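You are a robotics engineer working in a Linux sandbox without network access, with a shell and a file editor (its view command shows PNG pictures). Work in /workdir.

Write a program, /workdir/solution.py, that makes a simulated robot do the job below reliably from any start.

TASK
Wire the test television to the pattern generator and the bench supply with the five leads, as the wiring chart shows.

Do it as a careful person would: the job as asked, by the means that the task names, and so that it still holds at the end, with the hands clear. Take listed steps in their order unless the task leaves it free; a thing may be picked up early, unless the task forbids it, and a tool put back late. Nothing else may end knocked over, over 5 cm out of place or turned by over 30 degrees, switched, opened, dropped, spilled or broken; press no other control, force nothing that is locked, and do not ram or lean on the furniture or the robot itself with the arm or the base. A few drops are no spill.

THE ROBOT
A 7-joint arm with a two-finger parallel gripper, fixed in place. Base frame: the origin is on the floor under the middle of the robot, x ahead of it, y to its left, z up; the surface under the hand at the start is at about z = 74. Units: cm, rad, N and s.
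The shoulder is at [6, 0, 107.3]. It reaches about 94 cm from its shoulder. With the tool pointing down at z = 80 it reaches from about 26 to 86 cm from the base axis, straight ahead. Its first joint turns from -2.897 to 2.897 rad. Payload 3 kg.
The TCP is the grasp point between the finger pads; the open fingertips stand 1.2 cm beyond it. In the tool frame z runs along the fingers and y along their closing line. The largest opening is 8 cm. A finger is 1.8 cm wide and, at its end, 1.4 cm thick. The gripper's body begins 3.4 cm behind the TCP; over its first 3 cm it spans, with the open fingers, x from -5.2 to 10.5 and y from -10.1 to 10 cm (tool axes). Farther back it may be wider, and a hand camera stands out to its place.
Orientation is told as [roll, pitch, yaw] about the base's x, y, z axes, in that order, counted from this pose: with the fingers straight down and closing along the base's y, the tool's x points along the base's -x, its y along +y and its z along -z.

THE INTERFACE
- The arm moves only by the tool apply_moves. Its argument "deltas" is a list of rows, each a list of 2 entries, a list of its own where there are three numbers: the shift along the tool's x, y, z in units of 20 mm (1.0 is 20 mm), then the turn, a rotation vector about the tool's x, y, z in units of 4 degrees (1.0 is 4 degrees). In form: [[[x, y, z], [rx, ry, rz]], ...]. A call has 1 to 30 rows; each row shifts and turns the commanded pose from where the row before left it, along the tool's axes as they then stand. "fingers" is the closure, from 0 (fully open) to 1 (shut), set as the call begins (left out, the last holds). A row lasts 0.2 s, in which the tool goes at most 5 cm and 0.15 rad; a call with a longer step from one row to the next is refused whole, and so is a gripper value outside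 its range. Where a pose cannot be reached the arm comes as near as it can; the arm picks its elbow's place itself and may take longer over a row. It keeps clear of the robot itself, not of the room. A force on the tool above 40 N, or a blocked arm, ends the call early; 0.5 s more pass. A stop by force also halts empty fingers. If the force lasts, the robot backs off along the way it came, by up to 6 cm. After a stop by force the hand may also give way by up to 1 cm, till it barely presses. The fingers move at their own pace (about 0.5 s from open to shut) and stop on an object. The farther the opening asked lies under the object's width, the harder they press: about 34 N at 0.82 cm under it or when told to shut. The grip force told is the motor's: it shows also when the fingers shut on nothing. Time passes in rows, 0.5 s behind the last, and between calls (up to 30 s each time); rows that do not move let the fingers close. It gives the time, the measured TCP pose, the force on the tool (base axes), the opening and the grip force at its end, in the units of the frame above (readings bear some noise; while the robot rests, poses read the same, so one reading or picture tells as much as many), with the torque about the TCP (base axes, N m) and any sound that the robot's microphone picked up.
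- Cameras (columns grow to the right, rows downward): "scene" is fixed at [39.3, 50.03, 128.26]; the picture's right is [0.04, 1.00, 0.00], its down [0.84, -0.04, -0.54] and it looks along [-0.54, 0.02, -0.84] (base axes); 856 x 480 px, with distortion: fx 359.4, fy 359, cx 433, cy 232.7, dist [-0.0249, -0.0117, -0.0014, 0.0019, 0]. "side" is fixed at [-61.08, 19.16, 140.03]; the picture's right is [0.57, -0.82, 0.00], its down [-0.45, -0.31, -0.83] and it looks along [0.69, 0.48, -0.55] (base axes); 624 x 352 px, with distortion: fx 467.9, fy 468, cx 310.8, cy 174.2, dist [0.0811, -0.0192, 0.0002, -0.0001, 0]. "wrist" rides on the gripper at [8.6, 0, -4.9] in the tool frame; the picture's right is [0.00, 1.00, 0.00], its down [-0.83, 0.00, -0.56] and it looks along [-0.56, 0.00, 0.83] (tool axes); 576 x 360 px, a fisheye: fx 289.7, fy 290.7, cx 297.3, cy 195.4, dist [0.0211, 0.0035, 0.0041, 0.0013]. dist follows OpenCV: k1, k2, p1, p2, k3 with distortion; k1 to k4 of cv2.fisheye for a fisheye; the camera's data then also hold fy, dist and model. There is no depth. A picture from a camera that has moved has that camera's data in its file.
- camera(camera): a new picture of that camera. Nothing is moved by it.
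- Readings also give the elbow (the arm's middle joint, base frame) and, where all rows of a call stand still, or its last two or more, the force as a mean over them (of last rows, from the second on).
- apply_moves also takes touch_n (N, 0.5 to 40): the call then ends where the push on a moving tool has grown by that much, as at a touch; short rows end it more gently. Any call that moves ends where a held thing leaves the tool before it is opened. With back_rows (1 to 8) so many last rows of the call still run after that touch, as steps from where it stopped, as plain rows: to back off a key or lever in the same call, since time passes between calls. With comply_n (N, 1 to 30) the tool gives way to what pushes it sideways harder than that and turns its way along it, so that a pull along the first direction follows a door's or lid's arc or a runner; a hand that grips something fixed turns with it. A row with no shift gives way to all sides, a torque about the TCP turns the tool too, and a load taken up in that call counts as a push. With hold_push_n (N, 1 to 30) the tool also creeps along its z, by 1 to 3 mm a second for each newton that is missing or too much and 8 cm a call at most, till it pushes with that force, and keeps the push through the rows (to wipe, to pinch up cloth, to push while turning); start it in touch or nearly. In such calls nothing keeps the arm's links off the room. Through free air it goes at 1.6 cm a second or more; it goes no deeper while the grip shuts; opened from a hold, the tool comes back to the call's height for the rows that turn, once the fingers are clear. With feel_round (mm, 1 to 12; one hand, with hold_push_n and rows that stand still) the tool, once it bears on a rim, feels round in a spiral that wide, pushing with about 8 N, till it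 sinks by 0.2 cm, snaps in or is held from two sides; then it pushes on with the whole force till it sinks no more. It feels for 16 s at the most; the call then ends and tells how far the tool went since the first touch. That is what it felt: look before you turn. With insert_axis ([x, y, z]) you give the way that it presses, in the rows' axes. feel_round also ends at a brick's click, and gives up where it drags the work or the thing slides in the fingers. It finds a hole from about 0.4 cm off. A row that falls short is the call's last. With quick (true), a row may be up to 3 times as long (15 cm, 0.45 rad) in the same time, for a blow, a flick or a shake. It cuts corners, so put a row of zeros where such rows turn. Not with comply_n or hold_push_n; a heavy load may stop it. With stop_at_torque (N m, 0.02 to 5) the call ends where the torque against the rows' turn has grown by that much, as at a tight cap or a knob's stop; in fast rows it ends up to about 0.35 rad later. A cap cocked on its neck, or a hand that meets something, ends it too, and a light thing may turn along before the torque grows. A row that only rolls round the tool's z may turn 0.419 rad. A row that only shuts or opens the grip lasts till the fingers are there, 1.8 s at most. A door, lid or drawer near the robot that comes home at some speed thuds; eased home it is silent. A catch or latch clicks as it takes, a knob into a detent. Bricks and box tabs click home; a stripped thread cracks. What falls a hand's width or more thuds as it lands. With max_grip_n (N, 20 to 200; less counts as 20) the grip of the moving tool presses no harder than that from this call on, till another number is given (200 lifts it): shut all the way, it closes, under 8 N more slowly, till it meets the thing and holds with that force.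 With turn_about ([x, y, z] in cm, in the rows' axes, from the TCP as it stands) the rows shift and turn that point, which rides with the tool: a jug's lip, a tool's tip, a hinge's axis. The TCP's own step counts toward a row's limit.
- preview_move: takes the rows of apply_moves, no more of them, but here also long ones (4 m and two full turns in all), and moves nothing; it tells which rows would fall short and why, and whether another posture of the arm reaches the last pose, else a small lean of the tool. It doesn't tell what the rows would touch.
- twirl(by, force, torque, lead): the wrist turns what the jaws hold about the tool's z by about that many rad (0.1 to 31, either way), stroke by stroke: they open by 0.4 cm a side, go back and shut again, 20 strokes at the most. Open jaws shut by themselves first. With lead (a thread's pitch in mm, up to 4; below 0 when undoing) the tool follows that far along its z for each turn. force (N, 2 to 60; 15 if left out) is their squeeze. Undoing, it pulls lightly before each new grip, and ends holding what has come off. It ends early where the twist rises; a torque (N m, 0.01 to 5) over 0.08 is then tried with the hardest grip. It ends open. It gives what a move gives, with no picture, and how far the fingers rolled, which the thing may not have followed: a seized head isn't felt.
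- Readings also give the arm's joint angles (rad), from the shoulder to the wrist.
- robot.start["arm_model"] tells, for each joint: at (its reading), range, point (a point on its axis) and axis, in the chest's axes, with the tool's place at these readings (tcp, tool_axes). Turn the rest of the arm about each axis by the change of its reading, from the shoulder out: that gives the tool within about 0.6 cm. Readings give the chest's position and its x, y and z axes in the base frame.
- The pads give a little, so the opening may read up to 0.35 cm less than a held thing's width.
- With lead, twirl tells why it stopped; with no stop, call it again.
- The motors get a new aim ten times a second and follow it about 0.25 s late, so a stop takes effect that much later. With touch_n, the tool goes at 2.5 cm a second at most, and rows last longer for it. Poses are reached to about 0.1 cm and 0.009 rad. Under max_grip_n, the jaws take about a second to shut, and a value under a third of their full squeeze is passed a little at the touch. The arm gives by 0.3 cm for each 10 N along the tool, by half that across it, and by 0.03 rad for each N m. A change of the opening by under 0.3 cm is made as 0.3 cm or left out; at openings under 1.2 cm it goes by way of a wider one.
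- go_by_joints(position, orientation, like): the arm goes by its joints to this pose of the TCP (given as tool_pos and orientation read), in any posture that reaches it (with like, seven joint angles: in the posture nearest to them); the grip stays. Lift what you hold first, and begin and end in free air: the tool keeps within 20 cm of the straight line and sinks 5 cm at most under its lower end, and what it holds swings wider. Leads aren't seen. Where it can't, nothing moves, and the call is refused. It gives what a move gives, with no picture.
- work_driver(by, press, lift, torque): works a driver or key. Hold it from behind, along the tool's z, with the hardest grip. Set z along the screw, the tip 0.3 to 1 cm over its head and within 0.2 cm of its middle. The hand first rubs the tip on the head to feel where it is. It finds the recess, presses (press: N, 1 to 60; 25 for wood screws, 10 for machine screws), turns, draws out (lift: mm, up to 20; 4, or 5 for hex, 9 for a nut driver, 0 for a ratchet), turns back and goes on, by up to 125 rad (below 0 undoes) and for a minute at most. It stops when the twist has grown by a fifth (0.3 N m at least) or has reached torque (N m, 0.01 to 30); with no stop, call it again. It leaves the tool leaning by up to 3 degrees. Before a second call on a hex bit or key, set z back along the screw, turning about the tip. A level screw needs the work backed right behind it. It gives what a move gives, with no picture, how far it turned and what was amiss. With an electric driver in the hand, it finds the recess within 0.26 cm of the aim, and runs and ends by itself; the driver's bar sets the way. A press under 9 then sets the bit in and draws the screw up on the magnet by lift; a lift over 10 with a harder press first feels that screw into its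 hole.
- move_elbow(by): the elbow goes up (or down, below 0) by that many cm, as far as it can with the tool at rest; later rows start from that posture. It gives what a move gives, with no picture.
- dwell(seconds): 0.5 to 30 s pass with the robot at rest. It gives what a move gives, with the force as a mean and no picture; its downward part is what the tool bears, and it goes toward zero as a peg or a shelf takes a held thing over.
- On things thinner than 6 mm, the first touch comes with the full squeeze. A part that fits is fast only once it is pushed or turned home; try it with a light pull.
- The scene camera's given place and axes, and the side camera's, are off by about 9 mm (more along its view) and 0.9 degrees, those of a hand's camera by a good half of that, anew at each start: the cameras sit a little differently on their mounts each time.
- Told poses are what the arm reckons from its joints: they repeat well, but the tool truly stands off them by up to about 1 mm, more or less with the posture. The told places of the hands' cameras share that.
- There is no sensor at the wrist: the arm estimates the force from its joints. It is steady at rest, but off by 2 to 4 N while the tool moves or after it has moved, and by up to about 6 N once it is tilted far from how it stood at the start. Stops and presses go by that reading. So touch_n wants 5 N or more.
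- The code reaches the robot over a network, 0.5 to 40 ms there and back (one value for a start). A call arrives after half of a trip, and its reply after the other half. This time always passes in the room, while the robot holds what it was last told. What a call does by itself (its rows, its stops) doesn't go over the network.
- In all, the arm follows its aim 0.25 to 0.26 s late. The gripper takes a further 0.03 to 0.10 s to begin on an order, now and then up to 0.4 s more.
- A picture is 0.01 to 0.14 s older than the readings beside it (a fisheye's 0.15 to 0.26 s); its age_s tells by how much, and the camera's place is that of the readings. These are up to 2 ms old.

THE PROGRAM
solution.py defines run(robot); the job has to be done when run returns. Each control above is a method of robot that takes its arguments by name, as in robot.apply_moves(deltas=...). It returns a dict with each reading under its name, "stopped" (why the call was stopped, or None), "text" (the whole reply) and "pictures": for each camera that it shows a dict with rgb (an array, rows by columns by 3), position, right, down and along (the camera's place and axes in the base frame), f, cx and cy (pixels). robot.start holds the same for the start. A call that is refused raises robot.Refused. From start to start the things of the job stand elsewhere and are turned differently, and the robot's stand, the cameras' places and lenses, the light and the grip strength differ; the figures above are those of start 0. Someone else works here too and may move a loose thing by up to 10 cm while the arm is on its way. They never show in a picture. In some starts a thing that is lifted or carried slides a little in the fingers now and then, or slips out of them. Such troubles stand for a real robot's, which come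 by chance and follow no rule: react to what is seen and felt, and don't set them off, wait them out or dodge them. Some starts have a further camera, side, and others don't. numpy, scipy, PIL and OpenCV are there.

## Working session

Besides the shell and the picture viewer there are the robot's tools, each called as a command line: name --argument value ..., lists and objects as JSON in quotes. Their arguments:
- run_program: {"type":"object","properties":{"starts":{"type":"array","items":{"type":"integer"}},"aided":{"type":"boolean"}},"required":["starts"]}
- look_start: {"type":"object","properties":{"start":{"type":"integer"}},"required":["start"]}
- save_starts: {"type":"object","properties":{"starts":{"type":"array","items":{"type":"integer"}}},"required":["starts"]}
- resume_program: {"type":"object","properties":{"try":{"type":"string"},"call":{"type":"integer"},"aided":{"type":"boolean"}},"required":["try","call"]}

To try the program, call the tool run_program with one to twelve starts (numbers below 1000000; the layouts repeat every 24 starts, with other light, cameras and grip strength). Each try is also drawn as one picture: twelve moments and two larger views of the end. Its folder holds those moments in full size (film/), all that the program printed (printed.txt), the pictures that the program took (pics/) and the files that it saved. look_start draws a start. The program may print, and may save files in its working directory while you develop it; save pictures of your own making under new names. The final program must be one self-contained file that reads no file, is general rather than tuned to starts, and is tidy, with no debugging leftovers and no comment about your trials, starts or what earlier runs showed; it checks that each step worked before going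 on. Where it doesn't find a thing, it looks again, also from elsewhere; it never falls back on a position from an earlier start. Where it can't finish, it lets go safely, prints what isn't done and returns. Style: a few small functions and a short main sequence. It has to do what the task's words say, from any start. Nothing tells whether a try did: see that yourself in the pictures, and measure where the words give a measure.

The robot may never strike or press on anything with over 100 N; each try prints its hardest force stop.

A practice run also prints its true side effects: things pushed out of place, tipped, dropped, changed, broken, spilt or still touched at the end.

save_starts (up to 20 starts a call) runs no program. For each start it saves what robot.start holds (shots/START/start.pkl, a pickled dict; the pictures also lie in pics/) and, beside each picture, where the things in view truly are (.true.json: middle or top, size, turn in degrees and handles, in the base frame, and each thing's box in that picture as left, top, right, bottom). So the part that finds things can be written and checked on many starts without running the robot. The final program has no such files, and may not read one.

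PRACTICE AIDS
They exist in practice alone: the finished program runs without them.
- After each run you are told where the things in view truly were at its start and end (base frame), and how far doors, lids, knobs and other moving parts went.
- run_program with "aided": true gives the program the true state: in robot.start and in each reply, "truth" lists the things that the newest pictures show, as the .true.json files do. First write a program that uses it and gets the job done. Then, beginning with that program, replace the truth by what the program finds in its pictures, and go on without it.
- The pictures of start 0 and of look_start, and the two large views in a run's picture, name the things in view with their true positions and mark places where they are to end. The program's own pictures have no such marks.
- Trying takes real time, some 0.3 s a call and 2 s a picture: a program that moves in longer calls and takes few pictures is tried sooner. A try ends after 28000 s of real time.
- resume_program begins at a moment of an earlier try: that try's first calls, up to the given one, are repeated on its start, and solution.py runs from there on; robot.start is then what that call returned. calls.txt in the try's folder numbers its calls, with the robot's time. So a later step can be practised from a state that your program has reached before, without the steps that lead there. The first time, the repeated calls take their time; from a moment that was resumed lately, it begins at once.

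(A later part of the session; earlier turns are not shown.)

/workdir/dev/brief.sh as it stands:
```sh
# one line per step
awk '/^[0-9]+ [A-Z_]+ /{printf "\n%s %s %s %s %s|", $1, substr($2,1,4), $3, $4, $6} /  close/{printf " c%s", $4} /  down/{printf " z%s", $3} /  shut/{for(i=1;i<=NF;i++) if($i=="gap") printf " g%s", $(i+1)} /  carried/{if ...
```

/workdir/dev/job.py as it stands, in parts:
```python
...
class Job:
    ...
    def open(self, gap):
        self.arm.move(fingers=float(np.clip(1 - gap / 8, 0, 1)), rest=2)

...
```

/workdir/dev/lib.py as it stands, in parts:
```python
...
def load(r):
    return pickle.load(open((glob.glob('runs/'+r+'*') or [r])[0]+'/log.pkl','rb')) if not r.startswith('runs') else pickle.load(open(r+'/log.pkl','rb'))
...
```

View /workdir/start0/pics/000_side.png

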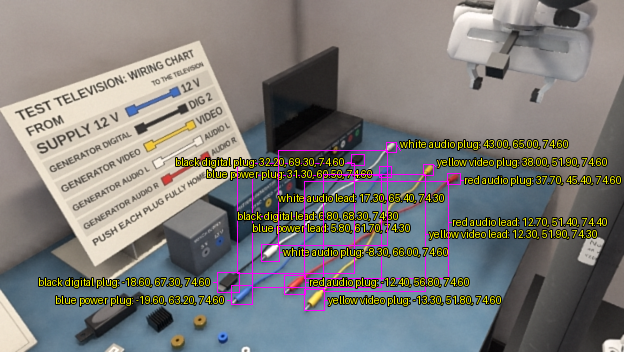

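```bash
cd /workdir && ls runs/ && cat dev/lib.py dev/ov.py dev/pre.py dev/ch.py dev/ev.py
```

```text
003_start5
004_start5
005_start0
005_start1
005_start22
005_start5
006_start5
007_start5
008_start15
008_start22
008_start5
009_start15
009_start22
009_start5
009_start8
import pickle,sys,json,time; sys.path.insert(0,'dev')
exec(open('dev/core.py').read()+open('dev/see.py').read()+open('dev/job.py').read())
from mont import mont
np.set_printoptions(precision=2,suppress=True,linewidth=200)
def note(*a): pass
COL=dict(blue=(255,80,0),black=(0,200,0),yellow=(0,255,255),white=(255,255,255),red=(0,0,255))
def paint(M): return np.clip(sum(M[k][...,None]*np.float32(COL[k]) for k in M),0,255).astype(np.uint8)
def draw(plan,plugs,im=None):
    im=paint(plan.colours) if im is None else im; px=lambda z:(int(((z-plan.places[0,0])/STEP).real),int(((z-plan.places[0,0])/STEP).imag))
    for p in plugs:
        cv2.arrowedLine(im,px(p.place),px(p.place+3.5*p.way),(255,0,255),1)
        for c in p.cord: cv2.circle(im,px(c),1,(255,0,255),-1)
        cv2.putText(im,'%.2f h%.1f'%(p.score,p.height),px(p.place-1.3j),0,0.45,(255,200,255),1)
    return im
import glob
def load(r):
    return pickle.load(open((glob.glob('runs/'+r+'*') or [r])[0]+'/log.pkl','rb')) if not r.startswith('runs') else pickle.load(open(r+'/log.pkl','rb'))
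def view(e):
    v=View(e['pic'],e['mount'],e['balance']); v.fingertips = v.project(e['pose'][:3] + tool_axes(e['pose']) @ [1.1, 0, 1.3])[1]; return v
def bench_of(e): return Bench(*e['bench'])
def top(b,views,plan,gain=1.3):
    pts=b.spot(plan.places,0.6); out=np.zeros(pts.shape,np.uint8); best=np.full(pts.shape[:2],1e9)
    for v in views:
        dist=np.where(v.sees(pts),np.linalg.norm(pts-v.eye,axis=-1),1e9); m=dist<best; best[m]=dist[m]
        out[m]=np.clip(v.sample(pts,v.picture['rgb'])[...,::-1]*gain,0,255).astype(np.uint8)[m]
    return out
def over(L,i):
    "the overview whose second picture is entry i"
    b=bench_of(L[i]); vs=[view(L[i-1]),view(L[i])]
    return b,vs,Mat(b,vs,-48.5)
def truth(e,b):
    return [(t['name'].split()[0],b.place(np.array(t['centre'])),t['centre'][2]-TABLE,np.exp(1j*(np.radians(t['yaw'])-b.yaw)),t['tilt']) for t in e['truth'] if t['name'].endswith('plug')]
exec(open('dev/lib.py').read())
ims=[]; labs=[]
for arg in sys.argv[2:]:
    r,idx=arg.split(':'); L=pickle.load(open(f'runs/{r}/log.pkl','rb'))
    for i in eval(idx+','):
        labs.append(i); b,vs,plan=over(L,i-1); P=[p for l in LEADS for p in plan.plugs(l)]
        if 'r' in sys.argv[1]: ims.append(top(b,vs,plan))
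        if 'b' in sys.argv[1]: ims.append(draw(plan,P,top(b,vs,plan)))
        if 'm' in sys.argv[1]: ims.append(draw(plan,P))
mont(ims,*((2,'v/m.png',0.8) if len(ims)<7 else (3,'v/m.png',0.55)),labels=labs if len(labs)==len(ims) else None)
exec(open('dev/lib.py').read())
ims=[];labs=[]
for arg in sys.argv[1:]:
    r,idx=arg.split(':'); L=pickle.load(open(f'runs/{r}/log.pkl','rb'))
    for i in eval(idx+','):
        e=L[i]; ims.append(cv2.resize(np.uint8(np.clip(e['pic']['rgb'][130:360,200:400,::-1]*1.5,0,255)),None,fx=1.6,fy=1.6,interpolation=cv2.INTER_CUBIC)); labs.append(f"{r[-2:]}:{i}")
        if e['truth']:
            b=bench_of(e); p=b.place(e['pose'][:3]); t=min(truth(e,b),key=lambda t:abs(t[1]-p)+abs(t[2]-4.5))
            print(r,i,e['tag'],t[0],'rel',np.round(t[1]-p,2),'h',round(t[2],2),'dir',round(np.degrees(np.angle(t[3])),0),'tilt',t[4],'gap',e['gap'])
mont(ims,5,'v/m.png',1,labs)
# replay the planner's choice on a logged overview
exec(open('dev/lib.py').read())
def note(*a): print(*a)
for arg in sys.argv[1:]:
    r,idx=arg.split(':'); L=pickle.load(open(f'runs/{r}/log.pkl','rb'))
    for i in eval(idx+','):
        t=time.time(); b,vs,mat=over(L,i-1); job=Job(None,b); job.empty=L[i-1]['empty']; job.mat=mat
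        job.plugs=[p for l in CHART for p in mat.plugs(l)[:len(job.empty[l])]]; t1=time.time()
        s=job.choose(); t2=time.time()
        if s:
            f=job.free_spot(s.plug,s.grip); print(r,i,s.action.__name__,s.plug.lead,np.round(s.plug.place,1),np.round(s.grip.place,1),round(s.grip.opening,1),'spot',f and np.round(f.place,1),'t %.1f %.1f %.1f'%(t1-t,t2-t1,time.time()-t2))
# detector against the truth in logged overviews
exec(open('dev/lib.py').read())
E={l:[] for l in LEADS}; miss=[]; false=[]
for r in sys.argv[1].split(','):
    L=pickle.load(open(f'runs/{r}/log.pkl','rb'))
    idx=[i for i,e in enumerate(L) if e['tag']=='look_down' and L[i-1]['tag']=='look_down']
    last=-9; pairs=[]
    for i in idx:
        if i-last>1: pairs.append(i); last=i
    for i in pairs[:int(sys.argv[2])]:
        b,vs,mat=over(L,i); T=truth(L[i],b)
        for t in truth(L[i-1],b):
            if all(abs(t[1]-u[1])>.5 or t[0]!=u[0] for u in T): T.append(t)
        for l in LEADS:
            P=mat.plugs(l); Tl=[t for t in T if t[0]==l and t[1].imag>0 and not(t[2]>4 and t[1].imag<3)]
            for t in Tl:
                m=[p for p in P if abs(p.place-t[1])<1.5]
                if not m: miss.append((r[-2:],i+1,l,np.round(t[1]),round(t[2],1))); continue
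                p=m[0]; e=(p.place+p.way*(0.2 if PIN[l]>1.2 else 0)-t[1])/p.way
                E[l].append([e.real,e.imag,np.degrees(np.angle((p.way/t[3])**2)/2),p.height-t[2],p.score])
            false+=[(r[-2:],i+1,l,np.round(p.place),round(p.score,2)) for p in P if all(abs(p.place-t[1])>1.5 for t in Tl)]
for l in LEADS: print(l,len(E[l]),'along,across,deg,h,score 2/50/98%:',np.percentile(E[l],[2,50,98],axis=0).T.round(2).tolist())
f=lambda A:'; '.join(' '.join(str(x) for x in a) for a in A[:25])
print('miss',len(miss),f(miss)); print('false',len(false),f(false))
```

```bash
cd /workdir && sh dev/brief.sh runs/009_start22; sh dev/brief.sh runs/009_start8; ls runs/009_start8 | head -20
```

```text
11 PLUG yellow (21.6+27j) (-0.3-0j)| c0.99 z1.79 g1.14 SNAP (-0.06+0.02j)
15 RAKE white (-40.3+4.8j) (-4.2+1.1j)| z1.46
17 RAKE black (23.1+8.1j) (-4.4-1.1j)| z1.46
19 PLUG white (10.6+11.5j) (-0.3-0j)| c0.95 z1.76 g1.14 SNAP (-0.01-0.24j)
23 RAKE black (-27.6+4j) (-10.1+0.9j)| z1.45
25 PLUG red (13.9+17j) (-0.3+0j)| c0.99 z1.75 g1.14 SNAP (-0.09+0.01j)
29 PLUG blue (23.9+15.4j) (-0.3-0j)| c0.99 z1.66 g1.17 SNAP (-0.07-0.03j)
33 PLUG black (22.8+11.3j) (-0.3-0j)| c0.97 z1.7 g2.0 SNAP (-0.01+0.11j)
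37 PLUG blue (-22.9+6.1j) (-0.3-2.9j)| c0.98 z1.74 g1.17 (-0.04+0.22j) (-0.03+0.17j)
41 PLUG yellow (-31.2+23.8j) (-0.3+0j)| c0.99 z1.74 g1.14 SNAP (-0.04-0.02j)
45 LAY_ blue (-20.8+24.6j) (-0.3+0j)| c0.98 z1.56 g1.14
48 PLUG blue (-20.1+23.8j) (-0.3+0j)| c0.97 z1.73 g1.14 SNAP (-0.02-0.02j)
52 RAKE black (-28.9+7.2j) (-8.8+1.3j)| z1.49
54 PLUG red (-38.1+13.7j) (-0.3+0j)| c0.99 z1.74 g1.14 SNAP (-0.11-0.06j)
58 PLUG white (-40.8+9.2j) (-0.3-1.2j)| c0.98 z1.71 g1.14 SNAP (-0.06-0.27j)
62 LAY_ black (-28+10j) (-6.8+0.1j)| z1.29 g0.24
64 PLUG black (-24.3+23.4j) (-0.3-0j)| c0.92 z1.67 g2.05 (-0.03+0.28j) (-0.05+0.26j)
68 PLUG black (-22.3+25j) (-0.3+0j)| c0.9 z1.59 g2.05 (0.06+0.62j) (0.05+0.62j)
72 PLUG black (-22.6+24.8j) (-0.3+0j)| c0.9 z1.73 g2.07 (0.11+0.82j)
76 PLUG black (-22.6+25.1j) (-0.3+0j)| c0.93 z1.71 g2.02 (-0.08+0.3j) (-0.1+0.23j)
80 PLUG black (-22.9+24.7j) (-0.3+0j)| c0.91 z1.7 g2.05 (-0.02+0.56j) (-0.03+0.52j)
84 PLUG black (-23.2+24.9j) (-0.3+0j)| c0.92 z1.7 g2.05 (-0.03+0.26j) (-0.02+0.15j)
88 PLUG black (-23.1+24.8j) (-0.3-0j)| c0.94 z1.79 g2.05 (-0.01-0.04j) (-0.08-0.13j)
92 PLUG black (-22.9+24.7j) (-0.3-0j)| c0.93 z1.83 g2.02 (-0.07+0.71j)
96 LAY_ black (-23.3+24.9j) (-0.3-0j)| c0.93 z1.73 g2.02
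99 LAY_ black (-22.7+24.7j) (-0.3+0j)| c0.9 z1.7 g2.05

11 PLUG blue (-26.8+15.3j) (-0.3+0j)| c0.95 z1.83 g1.12 SNAP (0.06-0.09j)
15 PLUG red (20.1+18.6j) (-0.3+0j)| c0.98 z1.72 g1.16 SNAP (-0.07-0.02j)
19 PLUG yellow (30+22.4j) (-0.3+0j)| c0.99 z1.72 g1.16 SNAP (-0.03+0.08j)
23 RAKE black (17+9.5j) (-4.2-1.1j)| z1.43
25 RAKE black (-33.5+5.8j) (-4.2+1.1j)| z1.4
27 PLUG white (-22.7+12j) (-0.3-0j)| c0.98 z1.78 g1.16 SNAP (0.06-0.09j)
31 PLUG yellow (-22.5+24.1j) (-0.3+0j)| c0.98 z1.72 g1.16 SNAP (0.09-0.13j)
35 PLUG black (-33.6+12.1j) (-0.3+0j)| c0.92 z1.7 g2.01 SNAP (0.08-0.02j)
39 PLUG red (-31.3+26.4j) (-0.3-0j)| c0.98 z1.69 g1.16 SNAP (0.07-0.26j)
43 RAKE black (17.2+9.6j) (-4.3-1.1j)| z1.43
45 RAKE white (16.8+7.8j) (-4.1-1.1j)| z1.44
47 LAY_ white (16.6+11.4j) (-5.3-0j)| z1.57 g0.24
49 PLUG white (8.9+23.5j) (-0.3-0j)| c0.91 z1.79 g1.16 (-0.01+0.4j) SNAP (-0.03-0.05j)
53 PLUG black (17.1+13.7j) (-0.3-0j)| c0.96 z1.83 g2.01 (-0.03+0.62j) (0.01+0.03j)
57 PLUG black (16.4+13j) (-0.3-0j)| c0.98 z1.73 g2.01 (-0.04+0.82j)
61 PLUG blue (25.6+12.8j) (-0.3+0j)| c0.99 z1.79 g1.16 SNAP (-0.08-0.12j)
65 LAY_ black (14.4+12.6j) (-0.3+0j)| c0.91 z1.79 g2.01
68 PLUG black (12.7+12.8j) (-0.3-0j)| c0.88 z1.76 g2.01 SNAP (-0.06+0.66j)
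calls.txt
film
film.png
log.pkl
notes.txt
pics
printed.txt
solution.py
```

```bash
cd /workdir && python - <<'E'
import json,glob
for k in range(24):
    f=sorted(glob.glob(f'shots/{k}/**/*.true.json',recursive=True))
    T={}
    for g in f:
        d=json.load(open(g)); d=d if isinstance(d,list) else d.get('things',d)
        for t in d:
            if t['name'].startswith('black') and t['name'].endswith('plug'): T[tuple(t['centre'])]=(t.get('tilt'),t['yaw'])
    print(k,list(T.values()),end='; ')
E
grep -n "F40\|above 40\|40 N" runs/009_*/notes.txt | cut -c1-200 | head; grep -h "more\|feel" runs/009_start22/notes.txt | cut -c1-170 | sed -n 1,14p
```

```text
0 [(90, 92.0), (90, -88.0)]; 1 [(90, 41.0), (90, -140.0)]; 2 [(90, 45.0), (90, -135.0)]; 3 [(90, 45.0), (90, -135.0)]; 4 [(90, 98.0), (90, -61.0)]; 5 [(90, -1.0), (88, 169.0)]; 6 [(90, 46.0), (90, -137.0)]; 7 [(90, -3.0), (90, 177.0)]; 8 [(90, -6.0), (90, -175.0)]; 9 [(90, 4.0), (90, -176.0)]; 10 [(90, 45.0), (90, -135.0)]; 11 [(90, 45.0), (90, -135.0)]; 12 [(90, 2.0), (90, -178.0)]; 13 [(90, 49.0), (90, -131.0)]; 14 [(90, 2.0), (90, -178.0)]; 15 [(90, -1.0), (90, 179.0)]; 16 [(90, 1.0), (90, -179.0)]; 17 [(90, -1.0), (90, 178.0)]; 18 [(90, 1.0), (90, -179.0)]; 19 [(90, 42.0), (90, -138.0)]; 20 [(90, 1.0), (90, -179.0)]; 21 [(90, 47.0), (89, -134.0)]; 22 [(90, 5.0), (91, -176.0)]; 23 [(90, 50.0), (90, -130.0)]; runs/009_start15/notes.txt:27:  down (-28.9+8.2j) 1.52 F [1 0 2] gap 0.0 row 6: F passed its limit at 40 N (the 
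runs/009_start8/notes.txt:38:  down (12.8+8.9j) 1.43 F [-1 -1 -1] gap 0.0 row 6: F passed its limit at 40 N (the 
runs/009_start8/notes.txt:39:  raked (12.7+8.9j) 1.42 F [ 0 -1  0] gap 0.0 row 1: F passed its limit at 40 N (the 
runs/009_start8/notes.txt:43:  down (-29.2+5.1j) 1.4 F [ 0 -2  2] gap 0.0 row 6: F passed its limit at 40 N (the 
  feel (3.6+1.7j) 5.59 F [-4  0 -2] gap 1.14 row 5: it sank and bears again, or is held from two sides;  heard: snap
  feel (-0+1.6j) 5.61 F [-3 -1  0] gap 1.14 row 5: it sank and bears again, or is held from two sides;  heard: snap
  feel (-3.8+1.8j) 5.48 F [-7 -1  3] gap 1.14 row 5: it sank and bears again, or is held from two sides;  heard: snap
  feel (18.5+1.8j) 5.57 F [-3 -2  0] gap 1.14 row 5: it sank and bears again, or is held from two sides;  heard: snap
  feel (11.1+2j) 5.54 F [-4 -4 -2] gap 2.0 row 5: it sank and bears again, or is held from two sides;  heard: snap
  feel (-12.2+2j) 5.82 F [-3 -2 -1] gap 1.17 row 5: it sank and bears again, or is held from two sides; 
  more (-12.2+2j) 5.78 F [-3  0  0] gap 1.14 row 10: F changed by as much as was ask
  feel (-23.3+1.9j) 5.62 F [-4 -2 -1] gap 1.14 row 5: it sank and bears again, or is held from two sides;  heard: snap
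  feel (-12.2+1.9j) 5.61 F [-2 -2  0] gap 1.14 row 5: it sank and bears again, or is held from two sides;  heard: snap
  feel (-30.8+1.8j) 5.61 F [-2 -1 -1] gap 1.14 row 5: it sank and bears again, or is held from two sides;  heard: snap
  feel (-27.1+1.6j) 5.6 F [-2  0 -2] gap 1.14 row 5: it sank and bears again, or is held from two sides;  heard: snap
  feel (-19.6+2.2j) 5.61 F [-3  1 -1] gap 2.02 row 5: it sank and bears again, or is held from two sides; 
  more (-19.7+2.2j) 5.59 F [-6  1  1] gap 2.02 row 10: F changed by as much as was ask
  feel (-19.5+2.6j) 5.84 F [-5  2  1] gap 2.02 row 5: it sank and bears again, or is held from two sides; 
```

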